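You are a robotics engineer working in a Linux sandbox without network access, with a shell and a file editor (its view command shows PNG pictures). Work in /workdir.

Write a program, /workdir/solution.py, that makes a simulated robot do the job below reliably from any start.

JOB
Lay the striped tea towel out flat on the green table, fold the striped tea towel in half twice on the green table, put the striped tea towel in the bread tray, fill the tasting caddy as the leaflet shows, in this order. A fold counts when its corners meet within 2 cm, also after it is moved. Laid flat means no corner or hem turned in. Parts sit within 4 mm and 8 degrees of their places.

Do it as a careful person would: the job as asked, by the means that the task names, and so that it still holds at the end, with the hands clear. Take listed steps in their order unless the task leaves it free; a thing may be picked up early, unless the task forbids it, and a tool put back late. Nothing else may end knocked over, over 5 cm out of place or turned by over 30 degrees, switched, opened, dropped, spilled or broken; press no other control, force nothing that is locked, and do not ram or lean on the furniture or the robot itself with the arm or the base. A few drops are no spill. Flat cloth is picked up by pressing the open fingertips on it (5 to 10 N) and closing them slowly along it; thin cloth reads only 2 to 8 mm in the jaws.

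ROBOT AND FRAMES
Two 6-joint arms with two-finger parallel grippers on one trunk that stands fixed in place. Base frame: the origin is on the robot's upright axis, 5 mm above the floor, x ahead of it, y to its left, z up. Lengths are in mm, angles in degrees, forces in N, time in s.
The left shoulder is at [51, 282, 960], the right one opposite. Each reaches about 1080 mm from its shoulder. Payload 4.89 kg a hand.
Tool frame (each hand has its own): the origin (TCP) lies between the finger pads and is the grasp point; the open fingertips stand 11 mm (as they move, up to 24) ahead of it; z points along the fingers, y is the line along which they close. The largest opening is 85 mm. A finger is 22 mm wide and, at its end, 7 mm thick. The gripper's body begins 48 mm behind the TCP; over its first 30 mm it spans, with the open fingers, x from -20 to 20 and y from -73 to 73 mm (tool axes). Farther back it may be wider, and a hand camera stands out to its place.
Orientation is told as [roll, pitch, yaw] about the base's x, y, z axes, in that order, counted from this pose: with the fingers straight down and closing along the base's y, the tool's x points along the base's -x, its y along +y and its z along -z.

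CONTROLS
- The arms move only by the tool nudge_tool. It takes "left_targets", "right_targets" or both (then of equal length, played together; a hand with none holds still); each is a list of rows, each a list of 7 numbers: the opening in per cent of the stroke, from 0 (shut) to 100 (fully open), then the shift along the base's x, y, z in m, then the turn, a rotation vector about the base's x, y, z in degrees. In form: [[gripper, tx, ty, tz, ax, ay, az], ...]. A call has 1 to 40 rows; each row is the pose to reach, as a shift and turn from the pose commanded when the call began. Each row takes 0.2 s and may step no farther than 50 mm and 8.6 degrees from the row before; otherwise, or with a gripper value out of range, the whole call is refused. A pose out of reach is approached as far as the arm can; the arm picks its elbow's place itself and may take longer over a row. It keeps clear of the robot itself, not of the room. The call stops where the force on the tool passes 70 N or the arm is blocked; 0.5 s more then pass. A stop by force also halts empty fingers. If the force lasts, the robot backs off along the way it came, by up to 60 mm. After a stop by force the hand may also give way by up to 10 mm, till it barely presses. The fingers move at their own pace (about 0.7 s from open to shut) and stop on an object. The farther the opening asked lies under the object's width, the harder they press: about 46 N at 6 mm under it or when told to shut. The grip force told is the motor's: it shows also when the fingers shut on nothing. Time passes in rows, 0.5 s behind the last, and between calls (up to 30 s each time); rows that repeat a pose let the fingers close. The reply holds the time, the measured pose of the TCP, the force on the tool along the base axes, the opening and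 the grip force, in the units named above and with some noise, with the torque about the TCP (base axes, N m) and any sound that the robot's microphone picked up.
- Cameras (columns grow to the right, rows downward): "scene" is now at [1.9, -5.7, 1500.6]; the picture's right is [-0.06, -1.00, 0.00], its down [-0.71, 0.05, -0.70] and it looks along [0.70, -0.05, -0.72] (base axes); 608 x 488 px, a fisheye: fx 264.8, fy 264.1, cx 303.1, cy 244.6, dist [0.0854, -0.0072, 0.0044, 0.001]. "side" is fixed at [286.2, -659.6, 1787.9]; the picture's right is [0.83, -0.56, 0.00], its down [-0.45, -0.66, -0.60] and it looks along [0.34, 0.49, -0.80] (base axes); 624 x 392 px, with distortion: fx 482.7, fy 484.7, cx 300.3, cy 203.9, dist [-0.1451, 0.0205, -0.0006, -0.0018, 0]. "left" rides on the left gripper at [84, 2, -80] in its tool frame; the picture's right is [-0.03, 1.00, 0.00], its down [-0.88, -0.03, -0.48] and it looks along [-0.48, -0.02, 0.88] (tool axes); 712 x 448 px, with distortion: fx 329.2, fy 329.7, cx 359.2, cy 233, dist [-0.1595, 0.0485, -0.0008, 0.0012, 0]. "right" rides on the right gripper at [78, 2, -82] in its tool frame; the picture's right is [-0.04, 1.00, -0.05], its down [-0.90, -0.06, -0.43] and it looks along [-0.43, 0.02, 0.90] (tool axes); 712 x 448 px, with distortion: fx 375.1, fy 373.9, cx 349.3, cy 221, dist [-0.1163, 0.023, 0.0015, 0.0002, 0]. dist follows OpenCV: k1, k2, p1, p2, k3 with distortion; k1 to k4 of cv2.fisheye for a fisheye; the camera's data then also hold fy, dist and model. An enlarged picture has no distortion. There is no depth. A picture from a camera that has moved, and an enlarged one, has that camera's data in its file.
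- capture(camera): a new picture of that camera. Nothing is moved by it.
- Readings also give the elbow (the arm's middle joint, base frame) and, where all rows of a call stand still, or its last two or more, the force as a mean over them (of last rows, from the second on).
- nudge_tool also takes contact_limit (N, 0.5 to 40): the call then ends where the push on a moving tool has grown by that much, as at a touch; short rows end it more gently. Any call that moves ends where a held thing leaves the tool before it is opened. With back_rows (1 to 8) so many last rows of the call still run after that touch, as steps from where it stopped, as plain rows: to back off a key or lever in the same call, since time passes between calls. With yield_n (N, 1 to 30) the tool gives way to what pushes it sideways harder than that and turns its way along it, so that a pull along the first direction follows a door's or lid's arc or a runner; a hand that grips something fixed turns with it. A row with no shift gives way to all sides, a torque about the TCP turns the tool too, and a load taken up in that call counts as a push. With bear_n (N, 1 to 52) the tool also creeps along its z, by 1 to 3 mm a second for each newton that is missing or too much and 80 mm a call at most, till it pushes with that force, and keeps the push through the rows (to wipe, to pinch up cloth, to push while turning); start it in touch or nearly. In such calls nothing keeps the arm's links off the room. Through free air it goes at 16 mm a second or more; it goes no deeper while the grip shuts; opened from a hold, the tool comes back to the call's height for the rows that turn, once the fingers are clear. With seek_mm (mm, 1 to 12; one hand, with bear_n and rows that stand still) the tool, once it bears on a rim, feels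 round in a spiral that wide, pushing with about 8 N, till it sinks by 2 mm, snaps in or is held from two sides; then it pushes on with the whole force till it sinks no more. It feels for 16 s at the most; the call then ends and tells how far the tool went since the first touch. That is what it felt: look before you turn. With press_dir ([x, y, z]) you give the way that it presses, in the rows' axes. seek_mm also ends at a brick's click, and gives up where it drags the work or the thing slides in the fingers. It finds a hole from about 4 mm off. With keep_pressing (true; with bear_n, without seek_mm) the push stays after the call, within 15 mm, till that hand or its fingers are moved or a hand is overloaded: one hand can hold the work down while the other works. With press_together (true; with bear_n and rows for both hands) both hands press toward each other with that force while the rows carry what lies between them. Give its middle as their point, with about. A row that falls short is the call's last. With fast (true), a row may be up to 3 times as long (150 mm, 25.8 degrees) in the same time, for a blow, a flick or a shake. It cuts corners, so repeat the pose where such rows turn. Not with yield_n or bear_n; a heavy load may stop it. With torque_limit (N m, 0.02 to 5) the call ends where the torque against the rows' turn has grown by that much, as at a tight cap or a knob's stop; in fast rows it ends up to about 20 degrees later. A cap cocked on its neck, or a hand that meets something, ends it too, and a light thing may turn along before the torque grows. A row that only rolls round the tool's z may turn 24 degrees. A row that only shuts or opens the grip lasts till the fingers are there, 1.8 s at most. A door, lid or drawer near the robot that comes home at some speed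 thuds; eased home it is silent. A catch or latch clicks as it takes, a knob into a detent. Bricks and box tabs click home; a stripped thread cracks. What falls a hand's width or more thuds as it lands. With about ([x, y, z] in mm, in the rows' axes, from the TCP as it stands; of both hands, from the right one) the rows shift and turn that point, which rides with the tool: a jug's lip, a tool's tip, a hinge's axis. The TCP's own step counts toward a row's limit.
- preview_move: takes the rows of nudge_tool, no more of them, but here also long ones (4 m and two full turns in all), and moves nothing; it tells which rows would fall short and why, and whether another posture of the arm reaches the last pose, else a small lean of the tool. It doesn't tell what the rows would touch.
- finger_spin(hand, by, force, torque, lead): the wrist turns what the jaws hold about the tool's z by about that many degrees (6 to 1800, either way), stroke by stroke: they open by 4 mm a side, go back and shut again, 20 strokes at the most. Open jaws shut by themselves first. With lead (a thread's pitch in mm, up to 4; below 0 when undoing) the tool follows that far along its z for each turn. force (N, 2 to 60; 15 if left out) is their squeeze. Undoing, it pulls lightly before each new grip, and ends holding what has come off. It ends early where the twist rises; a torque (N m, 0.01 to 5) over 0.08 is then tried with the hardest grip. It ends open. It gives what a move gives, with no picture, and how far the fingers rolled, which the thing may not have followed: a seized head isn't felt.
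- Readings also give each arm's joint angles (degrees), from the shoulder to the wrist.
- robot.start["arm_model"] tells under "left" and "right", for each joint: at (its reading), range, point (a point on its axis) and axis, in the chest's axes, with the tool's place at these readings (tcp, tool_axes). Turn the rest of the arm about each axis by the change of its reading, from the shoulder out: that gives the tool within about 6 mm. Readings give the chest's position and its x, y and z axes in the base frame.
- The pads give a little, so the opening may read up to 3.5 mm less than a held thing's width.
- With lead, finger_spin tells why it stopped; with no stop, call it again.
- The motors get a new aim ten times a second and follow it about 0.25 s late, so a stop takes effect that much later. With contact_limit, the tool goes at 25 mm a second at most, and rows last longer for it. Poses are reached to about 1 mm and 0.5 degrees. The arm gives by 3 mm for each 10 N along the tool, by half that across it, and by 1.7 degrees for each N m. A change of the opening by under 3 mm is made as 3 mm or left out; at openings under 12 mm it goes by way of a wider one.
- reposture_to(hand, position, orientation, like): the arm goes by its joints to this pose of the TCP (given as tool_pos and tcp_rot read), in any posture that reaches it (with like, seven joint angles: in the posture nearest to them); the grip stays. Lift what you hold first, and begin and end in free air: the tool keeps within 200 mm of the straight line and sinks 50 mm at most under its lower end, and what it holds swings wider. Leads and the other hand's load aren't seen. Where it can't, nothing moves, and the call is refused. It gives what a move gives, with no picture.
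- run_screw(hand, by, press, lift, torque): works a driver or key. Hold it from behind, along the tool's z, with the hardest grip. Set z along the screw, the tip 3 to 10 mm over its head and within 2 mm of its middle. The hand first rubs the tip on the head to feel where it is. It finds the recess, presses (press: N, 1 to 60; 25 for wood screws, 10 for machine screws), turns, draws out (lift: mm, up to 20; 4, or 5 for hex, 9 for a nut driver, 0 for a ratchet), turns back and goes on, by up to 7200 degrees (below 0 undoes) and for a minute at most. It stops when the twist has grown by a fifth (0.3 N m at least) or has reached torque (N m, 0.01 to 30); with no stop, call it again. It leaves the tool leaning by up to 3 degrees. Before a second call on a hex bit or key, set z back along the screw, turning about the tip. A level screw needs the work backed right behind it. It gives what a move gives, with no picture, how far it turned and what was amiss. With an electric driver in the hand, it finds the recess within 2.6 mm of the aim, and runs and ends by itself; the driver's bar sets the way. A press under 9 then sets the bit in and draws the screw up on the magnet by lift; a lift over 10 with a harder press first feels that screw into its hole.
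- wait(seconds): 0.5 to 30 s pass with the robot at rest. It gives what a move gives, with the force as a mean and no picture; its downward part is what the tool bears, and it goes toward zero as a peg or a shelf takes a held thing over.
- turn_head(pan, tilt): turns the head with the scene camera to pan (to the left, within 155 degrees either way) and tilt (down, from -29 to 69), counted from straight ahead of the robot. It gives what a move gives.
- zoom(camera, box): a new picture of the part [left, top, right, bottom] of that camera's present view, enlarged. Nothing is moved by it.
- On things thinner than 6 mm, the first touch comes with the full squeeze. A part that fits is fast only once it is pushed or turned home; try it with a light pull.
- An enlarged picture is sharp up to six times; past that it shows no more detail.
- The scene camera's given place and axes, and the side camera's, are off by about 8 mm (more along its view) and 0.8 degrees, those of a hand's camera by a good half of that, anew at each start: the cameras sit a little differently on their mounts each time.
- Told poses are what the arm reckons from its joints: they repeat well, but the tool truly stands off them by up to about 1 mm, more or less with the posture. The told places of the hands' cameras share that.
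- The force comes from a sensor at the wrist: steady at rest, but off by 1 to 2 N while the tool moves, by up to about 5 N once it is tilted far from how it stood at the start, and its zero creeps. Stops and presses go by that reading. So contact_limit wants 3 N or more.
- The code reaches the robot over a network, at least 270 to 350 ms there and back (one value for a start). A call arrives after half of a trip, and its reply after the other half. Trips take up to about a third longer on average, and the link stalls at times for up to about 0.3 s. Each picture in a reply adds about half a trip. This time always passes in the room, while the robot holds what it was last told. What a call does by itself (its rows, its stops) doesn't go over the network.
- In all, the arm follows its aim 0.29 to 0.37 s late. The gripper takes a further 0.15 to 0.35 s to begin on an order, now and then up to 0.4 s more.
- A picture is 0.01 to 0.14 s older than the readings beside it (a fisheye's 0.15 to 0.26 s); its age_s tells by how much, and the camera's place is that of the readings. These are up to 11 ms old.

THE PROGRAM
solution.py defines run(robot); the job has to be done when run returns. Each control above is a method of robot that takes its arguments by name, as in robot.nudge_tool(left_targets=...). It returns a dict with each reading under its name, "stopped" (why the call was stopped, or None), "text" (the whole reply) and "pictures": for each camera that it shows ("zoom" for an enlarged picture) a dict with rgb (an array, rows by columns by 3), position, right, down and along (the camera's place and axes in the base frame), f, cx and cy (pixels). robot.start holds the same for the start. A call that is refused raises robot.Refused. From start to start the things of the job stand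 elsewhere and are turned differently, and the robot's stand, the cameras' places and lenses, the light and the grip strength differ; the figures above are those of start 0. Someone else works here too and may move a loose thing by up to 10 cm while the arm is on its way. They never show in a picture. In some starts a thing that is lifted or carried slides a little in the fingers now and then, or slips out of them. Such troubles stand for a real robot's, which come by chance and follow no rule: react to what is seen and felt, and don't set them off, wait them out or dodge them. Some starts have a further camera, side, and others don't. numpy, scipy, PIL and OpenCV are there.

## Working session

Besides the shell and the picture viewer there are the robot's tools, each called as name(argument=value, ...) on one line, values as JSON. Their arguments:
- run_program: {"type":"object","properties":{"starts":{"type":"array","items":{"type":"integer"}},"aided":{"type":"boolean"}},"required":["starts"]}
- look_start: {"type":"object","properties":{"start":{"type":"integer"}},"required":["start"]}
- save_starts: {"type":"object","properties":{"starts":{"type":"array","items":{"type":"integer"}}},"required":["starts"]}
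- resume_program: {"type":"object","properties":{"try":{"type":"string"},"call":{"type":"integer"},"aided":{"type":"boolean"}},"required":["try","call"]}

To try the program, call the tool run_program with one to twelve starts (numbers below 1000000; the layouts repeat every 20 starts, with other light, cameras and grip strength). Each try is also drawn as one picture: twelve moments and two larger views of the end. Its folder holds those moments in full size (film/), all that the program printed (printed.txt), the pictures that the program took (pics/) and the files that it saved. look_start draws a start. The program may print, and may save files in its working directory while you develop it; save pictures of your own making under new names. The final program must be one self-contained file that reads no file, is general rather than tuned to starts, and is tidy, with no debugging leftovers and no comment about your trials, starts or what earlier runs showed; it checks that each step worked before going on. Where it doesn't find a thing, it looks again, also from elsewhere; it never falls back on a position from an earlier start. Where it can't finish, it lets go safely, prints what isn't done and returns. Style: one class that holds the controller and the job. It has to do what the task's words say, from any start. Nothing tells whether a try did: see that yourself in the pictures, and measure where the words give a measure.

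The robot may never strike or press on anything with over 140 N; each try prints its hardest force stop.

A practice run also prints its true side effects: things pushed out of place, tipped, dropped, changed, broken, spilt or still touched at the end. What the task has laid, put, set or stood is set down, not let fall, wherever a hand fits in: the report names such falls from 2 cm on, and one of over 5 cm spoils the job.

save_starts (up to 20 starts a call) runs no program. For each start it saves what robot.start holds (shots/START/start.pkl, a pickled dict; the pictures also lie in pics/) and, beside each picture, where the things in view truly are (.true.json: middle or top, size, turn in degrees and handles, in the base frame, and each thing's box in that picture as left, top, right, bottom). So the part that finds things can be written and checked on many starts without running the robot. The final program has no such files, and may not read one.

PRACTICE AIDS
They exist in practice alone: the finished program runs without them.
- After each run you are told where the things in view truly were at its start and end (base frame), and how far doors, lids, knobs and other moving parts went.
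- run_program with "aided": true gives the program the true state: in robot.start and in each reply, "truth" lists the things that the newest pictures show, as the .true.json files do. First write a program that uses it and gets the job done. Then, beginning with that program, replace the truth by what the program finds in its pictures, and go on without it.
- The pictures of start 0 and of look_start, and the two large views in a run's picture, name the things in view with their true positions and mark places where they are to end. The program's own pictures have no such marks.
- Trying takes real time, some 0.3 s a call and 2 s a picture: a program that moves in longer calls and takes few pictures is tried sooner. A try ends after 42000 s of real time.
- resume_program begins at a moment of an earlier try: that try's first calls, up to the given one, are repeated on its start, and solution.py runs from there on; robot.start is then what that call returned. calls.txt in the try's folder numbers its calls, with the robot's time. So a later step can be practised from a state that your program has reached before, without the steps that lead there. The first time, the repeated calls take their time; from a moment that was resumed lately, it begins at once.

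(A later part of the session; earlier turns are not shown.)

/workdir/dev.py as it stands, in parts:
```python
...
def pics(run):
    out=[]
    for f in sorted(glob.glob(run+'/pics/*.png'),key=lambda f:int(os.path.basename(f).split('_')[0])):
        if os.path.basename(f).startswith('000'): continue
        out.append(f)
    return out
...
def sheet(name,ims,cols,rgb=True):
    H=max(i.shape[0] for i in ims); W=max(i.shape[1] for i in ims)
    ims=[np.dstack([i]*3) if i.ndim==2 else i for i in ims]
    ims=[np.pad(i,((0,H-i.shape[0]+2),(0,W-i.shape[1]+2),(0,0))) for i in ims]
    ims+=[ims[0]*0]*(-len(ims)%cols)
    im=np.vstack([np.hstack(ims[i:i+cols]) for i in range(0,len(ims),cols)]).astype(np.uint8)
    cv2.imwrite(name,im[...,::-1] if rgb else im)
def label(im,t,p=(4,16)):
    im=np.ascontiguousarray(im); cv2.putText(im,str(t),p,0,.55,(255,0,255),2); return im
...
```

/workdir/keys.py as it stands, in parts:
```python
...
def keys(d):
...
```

View /workdir/v/b.png

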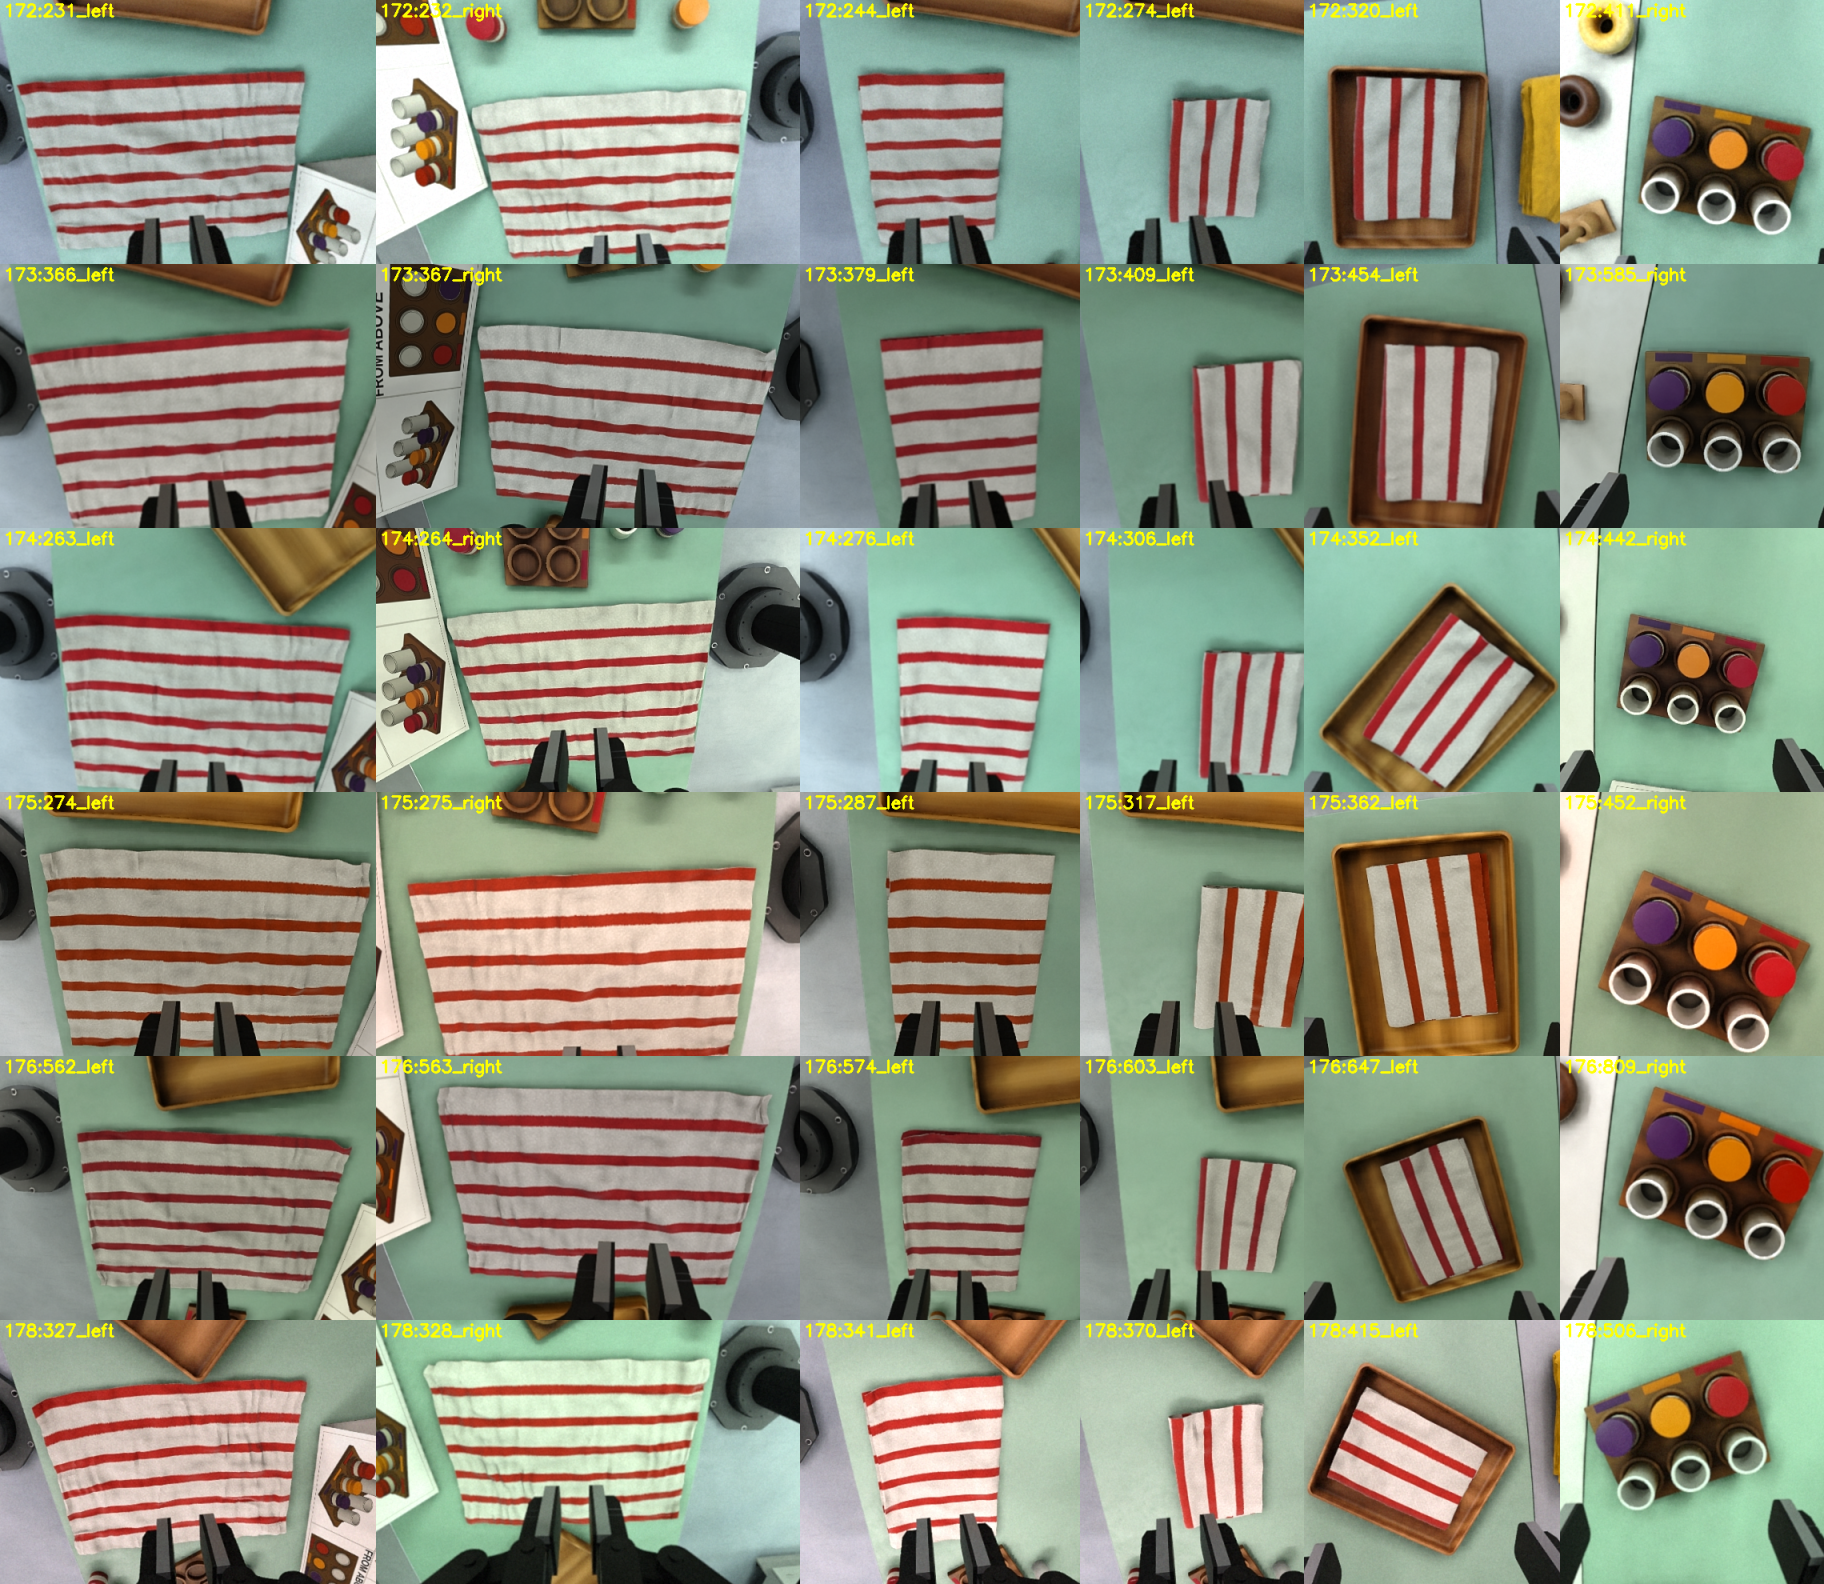

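View /workdir/v/a.png

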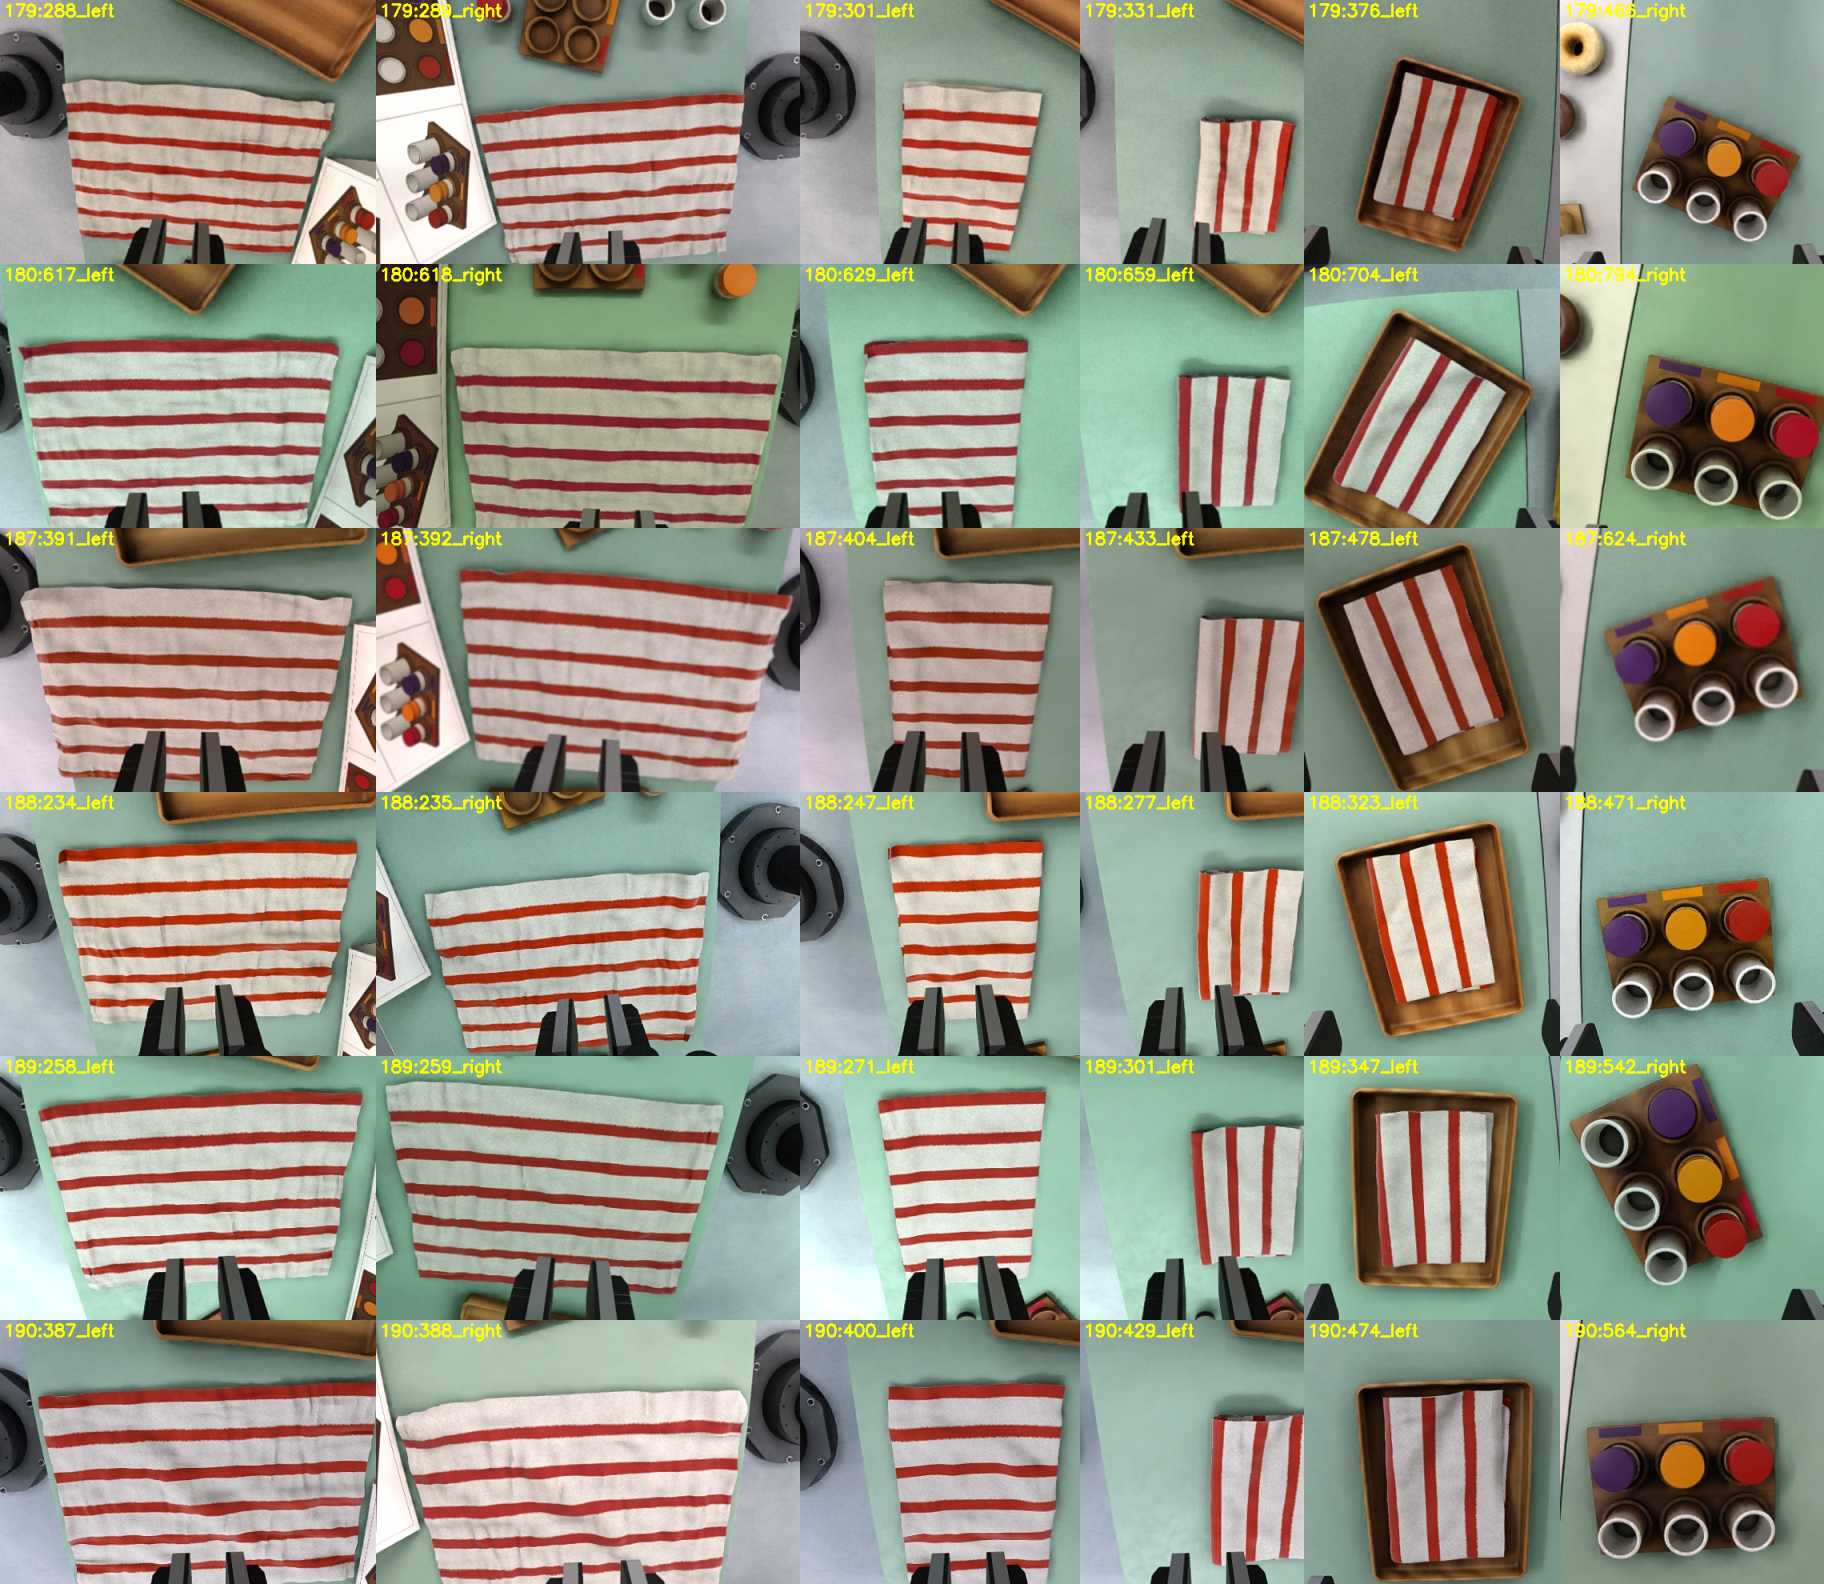

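```bash
cd /workdir && cat > t123.py <<'E'
from dev import *
from keys import keys
num=lambda f:int(os.path.basename(f).split('_')[0])
ims=[]
for s in (172,173,174,175,176,178,179,180,187,188,189,190):
    z=[f for f in pics(f'runs/096_start{s}') if 'zoom' in f][1:]
    for f in z:
        im=cv2.imread(f); k=min(200/im.shape[1],200/im.shape[0]); ims.append(label(cv2.resize(im,None,fx=k,fy=k,interpolation=cv2.INTER_AREA),f'{s}:{num(f)}'))
sheet('v/a.png',ims,9,False)
ims=[]
for s in (172,173,174,175,176,178,179,180,187,188,189,190):
    d=f'runs/096_start{s}'; n0=num(keys(d)[4]); fs=[f for f in pics(d) if num(f)>n0]
    print(s,len(fs),' '.join(f'{num(f)}{os.path.basename(f).split("_")[1][0]}' for f in fs))
E
python3 t123.py; cat sheet.py; head -3 runs/096_start176/calls.txt; awk '{print $4,$5,$6,$7}' runs/096_*/calls.txt | sort | uniq -c
```

```text
172 25 323r 325r 327r 331r 338r 340r 342r 346r 352r 354r 357r 361r 367r 369r 371r 375r 382r 384r 386r 390r 396r 398r 400r 405r 411r
173 47 457r 459r 461r 463l 464r 466l 467r 469l 470r 472l 473r 476l 477r 480r 482r 484r 486r 488r 490r 492r 494r 496r 499r 501r 503r 507r 513r 515r 517r 521r 527r 529r 531r 536r 542r 544r 546r 550r 556r 558r 560r 564r 571r 573r 575r 579r 585r
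174 25 355r 357r 359r 363r 370r 372r 374r 378r 384r 386r 388r 393r 399r 401r 403r 407r 413r 415r 418r 422r 428r 430r 432r 436r 442r
175 25 365r 367r 369r 374r 380r 382r 384r 388r 394r 396r 398r 403r 409r 411r 413r 417r 423r 425r 428r 432r 438r 440r 442r 446r 452r
176 45 650r 652r 655r 659r 665r 667r 669r 673r 680r 682r 684r 688r 694r 696r 698r 703r 709r 711r 713r 717r 723r 725r 727r 731r 737r 739r 741r 745r 751r 754r 756r 760r 766r 768r 770r 774r 780r 782r 784r 788r 794r 796r 798r 802r 809r
178 25 419r 421r 423r 427r 433r 435r 437r 441r 448r 450r 452r 456r 462r 464r 466r 470r 477r 479r 481r 485r 491r 493r 495r 499r 506r
179 25 379r 381r 383r 388r 394r 396r 398r 402r 408r 410r 412r 417r 423r 425r 427r 431r 437r 439r 442r 446r 452r 454r 456r 460r 466r
180 25 707r 709r 711r 715r 722r 724r 726r 730r 736r 738r 740r 744r 751r 753r 755r 759r 765r 767r 769r 774r 780r 782r 784r 788r 794r
187 56 481r 483r 485r 490r 496r 498r 500r 504r 510r 512r 514r 518r 525r 527r 529r 533r 539r 541r 543r 545l 546r 548l 549r 551l 552r 554l 555r 558l 559r 562r 564r 566r 568r 570l 571r 573l 574r 576l 577r 579l 580r 582l 583r 586r 589r 591r 593r 595r 597r 599r 603r 609r 611r 613r 618r 624r
188 56 327r 329r 331r 335r 341r 343r 345r 350r 356r 358r 360r 364r 371r 373r 375r 379r 385r 387r 389r 391l 392r 394l 395r 398l 399r 401l 402r 404l 405r 408r 410r 412r 414r 417l 418r 420l 421r 423l 424r 426l 427r 429l 430r 433r 435r 437r 440r 442r 444r 446r 450r 456r 458r 461r 465r 471r
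189 74 350r 352r 354r 356l 357r 359l 360r 363l 364r 366l 367r 369l 370r 373r 375r 377r 379r 382r 384r 386r 388r 390r 392r 394r 396r 400r 411l 412r 414l 415r 417l 418r 420l 421r 424l 425r 428r 430r 432r 434r 436r 438r 440r 443r 445r 447r 449r 451r 453r 455r 457r 459r 463r 470r 472r 474r 478r 484r 486r 488r 492r 498r 500r 503r 507r 513r 515r 517r 521r 527r 529r 531r 535r 542r
190 25 477r 479r 481r 486r 492r 494r 496r 500r 506r 508r 510r 515r 521r 523r 525r 529r 535r 537r 539r 543r 550r 552r 554r 558r 564r
import sys,os,glob,cv2,numpy as np
# sheet.py RUN lo hi [cam] -> v/a.png
run,lo,hi=sys.argv[1],int(sys.argv[2]),int(sys.argv[3])
cam=sys.argv[4] if len(sys.argv)>4 else ''
fs=[(int(os.path.basename(f).split('_')[0]),f) for f in glob.glob(f'runs/{run}/pics/*{cam}.png')]
fs=sorted(x for x in fs if lo<=x[0]<=hi)
if len(sys.argv)<=4:
    nums={n for n,_ in fs}
    fs=[x for x in fs if not ('right' in x[1] and x[0]-1 in nums)]
W,H=356,224
cols=5 if len(fs)>12 else 3
if cols==3: W,H=534,336
ims=[]
for n,f in fs:
    im=cv2.resize(cv2.imread(f),(W,H),interpolation=cv2.INTER_AREA)
    cv2.putText(im,os.path.basename(f)[:-4],(4,16),0,0.55,(0,255,255),2)
    ims.append(im)
while len(ims)%cols: ims.append(np.zeros((H,W,3),np.uint8))
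cv2.imwrite('v/a.png',np.vstack([np.hstack(ims[i:i+cols]) for i in range(0,len(ims),cols)]))
print(len(fs))
1 2.9 s nudge_tool
2 4.3 s turn_head
3 4.6 s capture
   1510 capture   
   4436 nudge_tool   
     12 turn_head   
     51 zoom   
```

View /workdir/v/a.png

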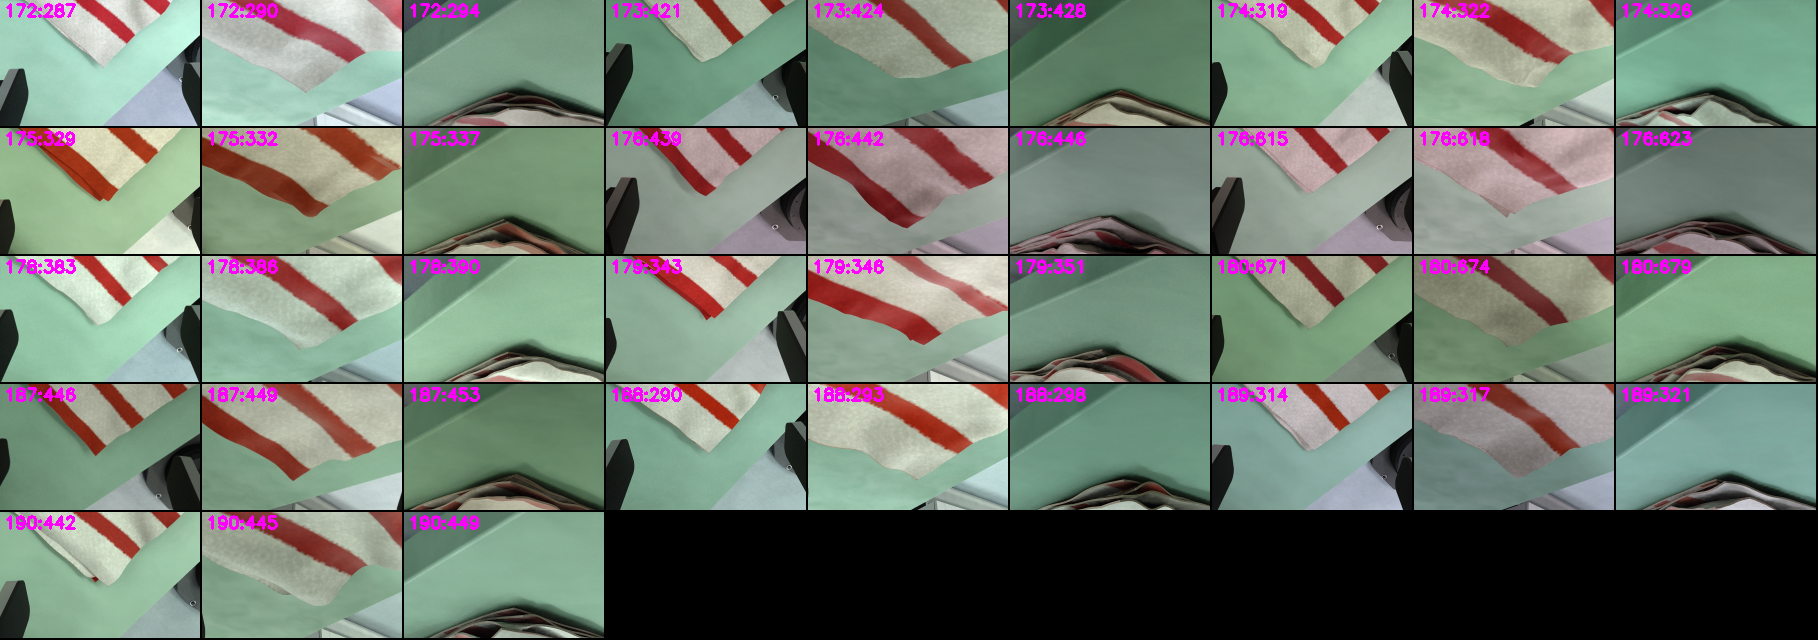

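```bash
cd /workdir && cat > t124.py <<'E'
from dev import *
num=lambda f:int(os.path.basename(f).split('_')[0])
def rows(name,plan,cols,W=300,H=189):
    ims=[]
    for s,ns in plan:
        P={num(f):f for f in pics(f'runs/096_start{s}')}
        ims+=[label(cv2.resize(cv2.imread(P[n]),(W,H),interpolation=cv2.INTER_AREA),f'{s}:{n}') for n in ns]
        ims+=[ims[0]*0]*(-len(ims)%cols)
    sheet(name,ims,cols,False)
rows('v/a.png',[(173,[457,459,461,499,501,503]),(187,[533,539,541,543,564,566,568,595,597,599,603,609]),(188,[379,385,387,389,410,412,414,440,442,444,446,456]),(189,[350,352,354,392,394,396,400,412,415,455,457,459])],6)
rows('v/b.png',[(176,[650,665,680,694,709,717,723,725,727,731,737,739,741,745,751,760,766,774,780,788,794,802,809])],6)
E
python3 t124.py; sed -n 55,125p src/p_parts.py
```

```text
    def take_part(self, part, goal, foot, extra):
        """Find a part anew and grip it; tell the hand and its axes for setting it down, or None."""
        if not any(self.spot_part(part, self.look_at(part["place"], *side, 5, 12))
                   for side in ((0, 270), (50, 340), (-50, 380))):
            self.parts = self.others(part)
            return None
        opening = 36 * self.scale + 14
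        hand, axes, end_axes = self.plan_carry(part, goal, foot, extra)
        if (self.swing(hand, self.part_grip(part, part["foot"], axes, opening, 42), settle=1)
                and self.centre(part, self.look(hand))
                and self.grasp(hand, self.part_grip(part, part["foot"], axes, opening)[0], 36 * self.scale)):
            return hand, end_axes
        return None

    def holds_part(self, hand):
        return self.gap(hand) > 36 * self.scale - 5 > self.opening[hand]

    def release_part(self, hand):
        self.move({hand: [(None, None, max(36 * self.scale, self.gap(hand)) + 8)]}, settle=1)
        self.move({hand: [(self.aim[hand][0] + 60 * UP, None, None)]}, speed=120)

    def headroom(self, hand, part, place, extra):
        """How high over the table a held part has to be to clear what stands on its way to a place."""
        heights = cv2.dilate(np.maximum(self.relief(self.others(part)), extra), disc(48 / CELL))
        return np.clip(heights[self.cell_of(np.linspace(self.aim[hand][0][:2], place[:2], 40))].max() + 14, 42, 85)

    def set_down(self, hand, part, place, foot, axes, extra):
        """Carry a held part to a place and lower it; tell whether it stands there."""
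        lift = self.headroom(hand, part, place, extra) - foot
        over, near, seat, deep = (self.part_grip(part, foot, axes, None, up, place) for up in (lift, foot + 8, 0, -14))
        if not self.swing(hand, over, over[0][2] - self.floor, speed=140, settle=1) or not self.holds_part(hand):
            return False
        if foot and self.bare_cells([self.look(hand)], self.cells)[0][shrink(self.under_caddy(), 3)].mean() > 0.06:
            return False
        self.move({hand: [near]}, speed=60)
        for limit in (5, 7):
            if self.pose(hand)[0][2] > seat[0][2] + 2.5:
                self.move({hand: [deep]}, speed=15, contact_limit=limit)
                self.debug("touch", self.pose(hand)[0][2] - seat[0][2])
        if foot and self.pose(hand)[0][2] > seat[0][2] + 6:
            self.move({hand: [(None, None, None)]}, settle=2, bear_n=8, seek_mm=5, press_dir=[0, 0, -1])
        return self.holds_part(hand) and abs(self.pose(hand)[0][2] - seat[0][2]) < (6 if foot else 12)

    def carry_part(self, part, goal, foot=0.0, extra=0.0):
        """Move a part to a place on the table, or into a socket whose floor is at foot; tell whether it got there."""
        self.fumbled = part["kind"]
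        taken = self.take_part(part, goal, foot, extra)
        if taken is None:
            return False
        hand, axes = taken
        home = part["place"], part["foot"], self.aim[hand][1]
        there = self.set_down(hand, part, goal, foot, axes, extra)
        if there:
            self.fumbled = None
            part.update(place=np.array(goal), foot=foot)
        if there or self.holds_part(hand) and self.set_down(hand, part, *home, extra):
            self.release_part(hand)
        else:
            self.parts = self.others(part)
            self.lower_part(hand)
        return there

    def others(self, part):
        return [other for other in self.parts if other is not part]

    def nearer(self, place):
        return "right" if self.on_table(place)[1] < 100 else "left"

    def look_at(self, place, yaw, height, back, off):
        """Look at a place with the nearer hand, from a side that is counted from the arm's direction."""
        hand = self.nearer(place)
```

View /workdir/v/a.png

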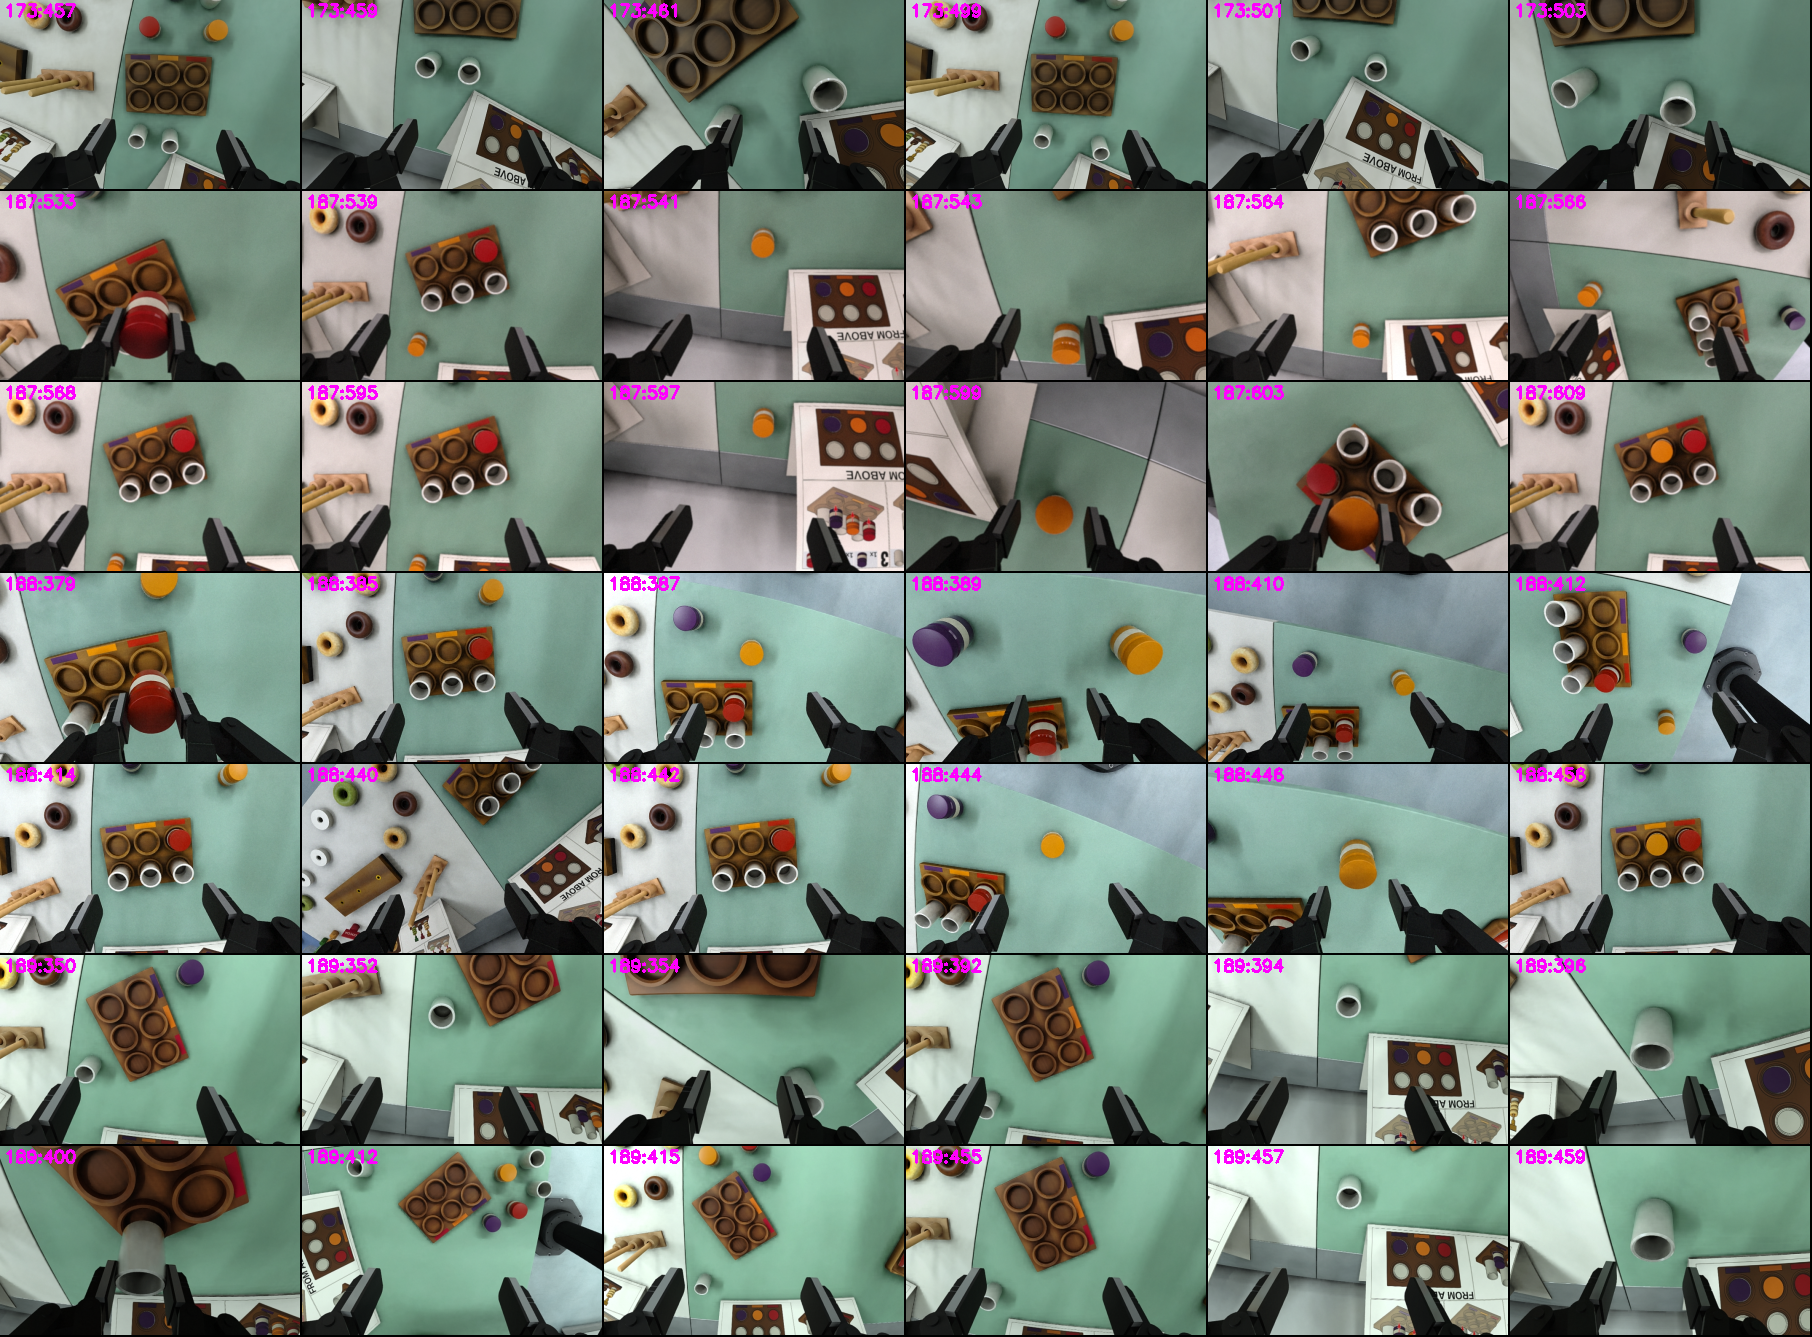

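View /workdir/v/b.png

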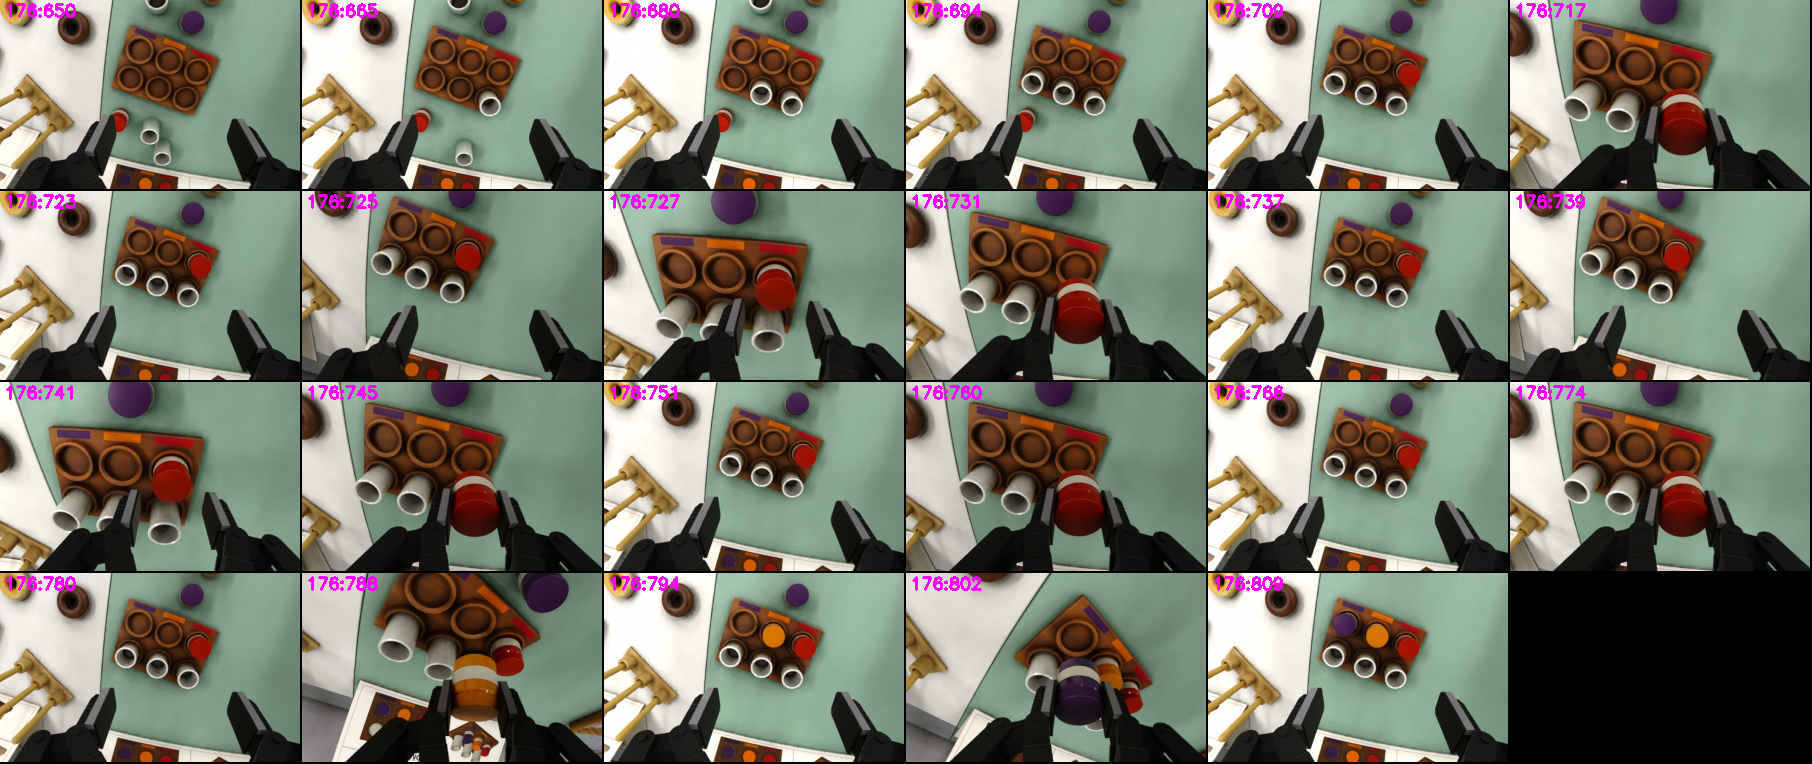

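save_starts(starts=[172,173,174,175,176,178,179,180,187,188,189,190])

```text
shots/172: start.pkl, pics/000_scene.true.json, pics/000_right.true.json, pics/000_left.true.json, pics/000_side.true.json
shots/173: start.pkl, pics/000_scene.true.json, pics/000_right.true.json, pics/000_left.true.json, pics/000_side.true.json
shots/174: start.pkl, pics/000_scene.true.json, pics/000_right.true.json, pics/000_left.true.json, pics/000_side.true.json
shots/175: start.pkl, pics/000_scene.true.json, pics/000_right.true.json, pics/000_left.true.json, pics/000_side.true.json
shots/176: start.pkl, pics/000_scene.true.json, pics/000_right.true.json, pics/000_left.true.json, pics/000_side.true.json
shots/178: start.pkl, pics/000_scene.true.json, pics/000_right.true.json, pics/000_left.true.json, pics/000_side.true.json
shots/179: start.pkl, pics/000_scene.true.json, pics/000_right.true.json, pics/000_left.true.json, pics/000_side.true.json
shots/180: start.pkl, pics/000_scene.true.json, pics/000_right.true.json, pics/000_left.true.json, pics/000_side.true.json
shots/187: start.pkl, pics/000_scene.true.json, pics/000_right.true.json, pics/000_left.true.json, pics/000_side.true.json
shots/188: start.pkl, pics/000_scene.true.json, pics/000_right.true.json, pics/000_left.true.json, pics/000_side.true.json
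shots/189: start.pkl, pics/000_scene.true.json, pics/000_right.true.json, pics/000_left.true.json, pics/000_side.true.json
shots/190: start.pkl, pics/000_scene.true.json, pics/000_right.true.json, pics/000_left.true.json, pics/000_side.true.json
```

```bash
cd /workdir; for f in "    def centre" "    def note_parts" "    def spot_part" "def find_parts" "def fit_top" "def part_colours" "    def sightings"; do python3 - "$f" <<'E'
import re,sys
s=open('core.py').read(); n=sys.argv[1]; ind=n[:len(n)-len(n.lstrip())]
m=re.search(rf'^{n}\w*\(.*\n(?:\n*{ind}    .*\n)*',s,re.M); print(m.group(0) if m else 'no '+n)
E
done; grep -n "^def " src/c_things.py; sed -n 1,30p src/c_things.py
```

```text
    def centre(self, part, view):
        """Note a part's exact place; tell whether the view shows it there."""
        place = centre_part(view, part, self.floor, self.scale)
        if place is not None:
            part["place"] = place
        return place is not None

    def note_parts(self, views, low, high):
        """Bring the list of parts up to date with what the views show."""
        kept = [part for part in self.parts if not self.is_gone(part, views)]
        parts = [part for part in kept if part["fallen"]]
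        for part in self.sightings(views, low, high) + kept:
            if all(dist(part["place"], other["place"]) > 30 for other in parts):
                parts.append(part)
        self.parts = [part for kind, count in PART_COUNT.items() for part in [p for p in parts if p["kind"] == kind][:count]]

    def spot_part(self, part, view):
        """Search a view for a part around its place and note where it stands; tell whether it was found."""
        found = [p for p in self.sightings([view], part["place"] - 175, part["place"] + 175)
                 if p["kind"] == part["kind"] and all(dist(p["place"], other["place"]) > 25 for other in self.others(part))]
        if found:
            part.update(found[0])
            self.centre(part, view)
        return bool(found)

def find_parts(view, floor, low, high, scale=1.0):
    """Jars and pots by their round tops, as (kind, place, clarity)."""
    height = floor + 45 * scale
    image, seen = sample(view, at(grid(low, high), height))
    log = cv2.GaussianBlur(np.log(image.astype(np.float32) + 20), (0, 0), 0.7)
    slope_y, slope_x = np.gradient(log, axis=(0, 1))
    radii = PART_RADIUS * scale * np.array([0.84, 0.92, 1.0, 1.08])
    votes = np.zeros((len(radii), *seen.shape), np.float32)
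    for x, y in ring(24)[:12].astype(np.float32):
        radial, sideways = (abs(slope_x * a + slope_y * b).max(axis=-1) for a, b in ((x, y), (-y, x)))
        edge = cv2.dilate(np.clip((radial - 2 * sideways) / 0.03, 0, 1), disc(1))
        for vote, radius in zip(votes, radii):
            for sign in (1, -1):
                vote += np.roll(edge, (round(sign * radius * y), round(sign * radius * x)), (0, 1)) / 24
    votes = cv2.GaussianBlur(votes.max(axis=0), (0, 0), 0.8) * shrink(seen, 20)
    tint = shades(image) - view["table"]
    parts = []
    for row, column in np.argwhere((votes > 0.7) & (votes == cv2.dilate(votes, np.ones((25, 25))))):
        spots = np.array([column, row]) + np.arange(1, 20 * scale)[:, None, None] * ring(24)
        patch = cv2.remap(tint, spots.astype(np.float32), None, cv2.INTER_LINEAR)
        middle = np.median(patch[:14], axis=(0, 1))
        kind = next((kind for kind, shows in part_colours(middle).items() if shows), None)
        even = np.mean(abs(patch[:14, :, 1:] - middle[1:]).max(axis=-1) < (0.15 if kind == "pot" else 0.45))
        hollow = np.mean(patch[13:, :, 0].max(axis=0) > patch[10:14, :, 0].min(axis=0) + 0.12)
        plain = np.mean(abs((patch[:14] - middle)[..., :2].sum(axis=-1)) < 0.25)
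        shaped = hollow > 0.7 and patch[13:, :, 0].max(axis=0).min() > -0.3 if kind == "pot" else plain > 0.8
        if kind and even > 0.85 and shaped:
            place = on_plane(view, project(view, at(low + np.array([column, row]), height)),
                             floor + PART_HEIGHT[kind] * scale)[0]
            parts.append((kind, place, float(votes[row, column])))
    return parts

no def fit_top
def part_colours(tint):
    """For each kind of part, where a tint is that of its top; the caddy's wood is darker and duller than the lids."""
    angle, strength = hue(tint)
    vivid = tint[..., 0] + tint[..., 1] + 0.5 * np.maximum(strength, 0.55) > 0.55
    return {"pot": (strength < 0.2) & (tint[..., 1] > 0.08),
            "purple": (strength >= 0.2) & (angle > 41) & (angle < 110),
            "red": (strength > 0.5) & (angle > -30) & (angle < 41) & (vivid | (strength > 0.6 - 0.012 * angle)),
            "orange": (strength >= 0.2) & (angle > -100) & (angle <= -30) & vivid}

    def sightings(self, views, low, high):
        """The parts that some views show standing in the caddy, on the table or just beside it, the clearest first."""
        groups, feet = [], SOCKET_FLOOR * self.scale * self.under_caddy()
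        ground = (self.top | self.verge & grow(self.top, 70 / CELL)) & (self.leaflet == 0)
        for view in views:
            for kind, place, clarity in find_parts(view, self.floor, low, high, self.scale):
                if ground[self.cell_of(place)]:
                    sight = view["origin"] - at(place, self.floor + PART_HEIGHT[kind] * self.scale)
                    place = place + feet[self.cell_of(place)] * sight[:2] / sight[2]
                    group = next((g for g in groups if g[0][0] == kind and dist(g[0][1], place) < 8), None)
                    if group is None:
                        groups.append([(kind, place, clarity)])
                    else:
                        group.append((kind, place, clarity))
        parts = []
        for group in sorted(groups, key=lambda g: -sum(clarity ** 6 for _, _, clarity in g)):
            place = np.median([place for _, place, _ in group], axis=0)
            if max(clarity for _, _, clarity in group) > 0.8 and all(dist(place, p["place"]) > 33 for p in parts):
                parts.append({"kind": group[0][0], "place": place, "foot": feet[self.cell_of(place)], "fallen": False})
        return parts

18:def disc(radius):
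22:def grow(mask, radius):
26:def shrink(mask, radius):
30:def blobs(mask, least=1):
37:def outline(mask):
42:def ring(count):
46:def placed(points, middle, angle):
51:def shades(rgb):
58:def table_shade(rgb):
65:def is_table(tint):
70:def part_colours(tint):
80:def find_parts(view, floor, low, high, scale=1.0):
113:def fit_circles(view, circles, start, steps):
133:def hue(tint):
139:def is_wood(tint):
145:def is_red(tint):
150:def find_caddies(view, floor, low, high):
166:def centre_part(view, part, floor, scale):
177:def find_tray(view, floor, low, high):
188:def fit_caddy(view, floor, start):
194:def read_labels(view, floor, caddy):
207:def part_masks(view, kind):
215:def pose_match(view, kind, poses, scale, edge):
251:def part_axis(pose):
257:def fit_part(views, poses, edge, kind, others, floor, scale):
271:def hollowness(views, middle, end, scale):
283:def peaks(merit, least):
289:def guess_by_colour(views, cells, free, floor):
299:def guess_by_outline(views, cells, free, floor, kind, scale):
314:def find_pose(views, kind, cells, green, white, others, floor, scale):


# ---------------------------------------------------------------- things on the table

JARS = ("red", "orange", "purple")
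PART_RADIUS, POT_BORE = 17.4, 14.3
PART_HEIGHT = {"pot": 47.9, "red": 42.4, "orange": 42.4, "purple": 42.4}
PART_COUNT = {"pot": 3, "red": 1, "orange": 1, "purple": 1}
TIP_SPINS = (100, -100, 135, -135)
JAR_BAND, HOLLOW = (-0.27, 0.02), 0.15
TRAY_HEIGHT, TRAY_FLOOR = 30.0, 5.0
SOCKET_PITCH, SOCKET_RADIUS, SOCKET_HEIGHT, SOCKET_FLOOR = 55.6, 24.5, 21.9, 11.0
CADDY_CLARITY = 0.6
LABELS = np.array([(column * SOCKET_PITCH, -58.5) for column in (-1, 0, 1)])
SOCKETS = SOCKET_PITCH * np.array([(column, row) for row in (0.5, -0.5) for column in (-1, 0, 1)])


def disc(radius):
    return cv2.getStructuringElement(cv2.MORPH_ELLIPSE, (2 * int(radius) + 1,) * 2)


def grow(mask, radius):
    return cv2.dilate(mask.astype(np.uint8), disc(radius)) > 0


def shrink(mask, radius):
    return cv2.erode(mask.astype(np.uint8), disc(radius)) > 0


def blobs(mask, least=1):
```

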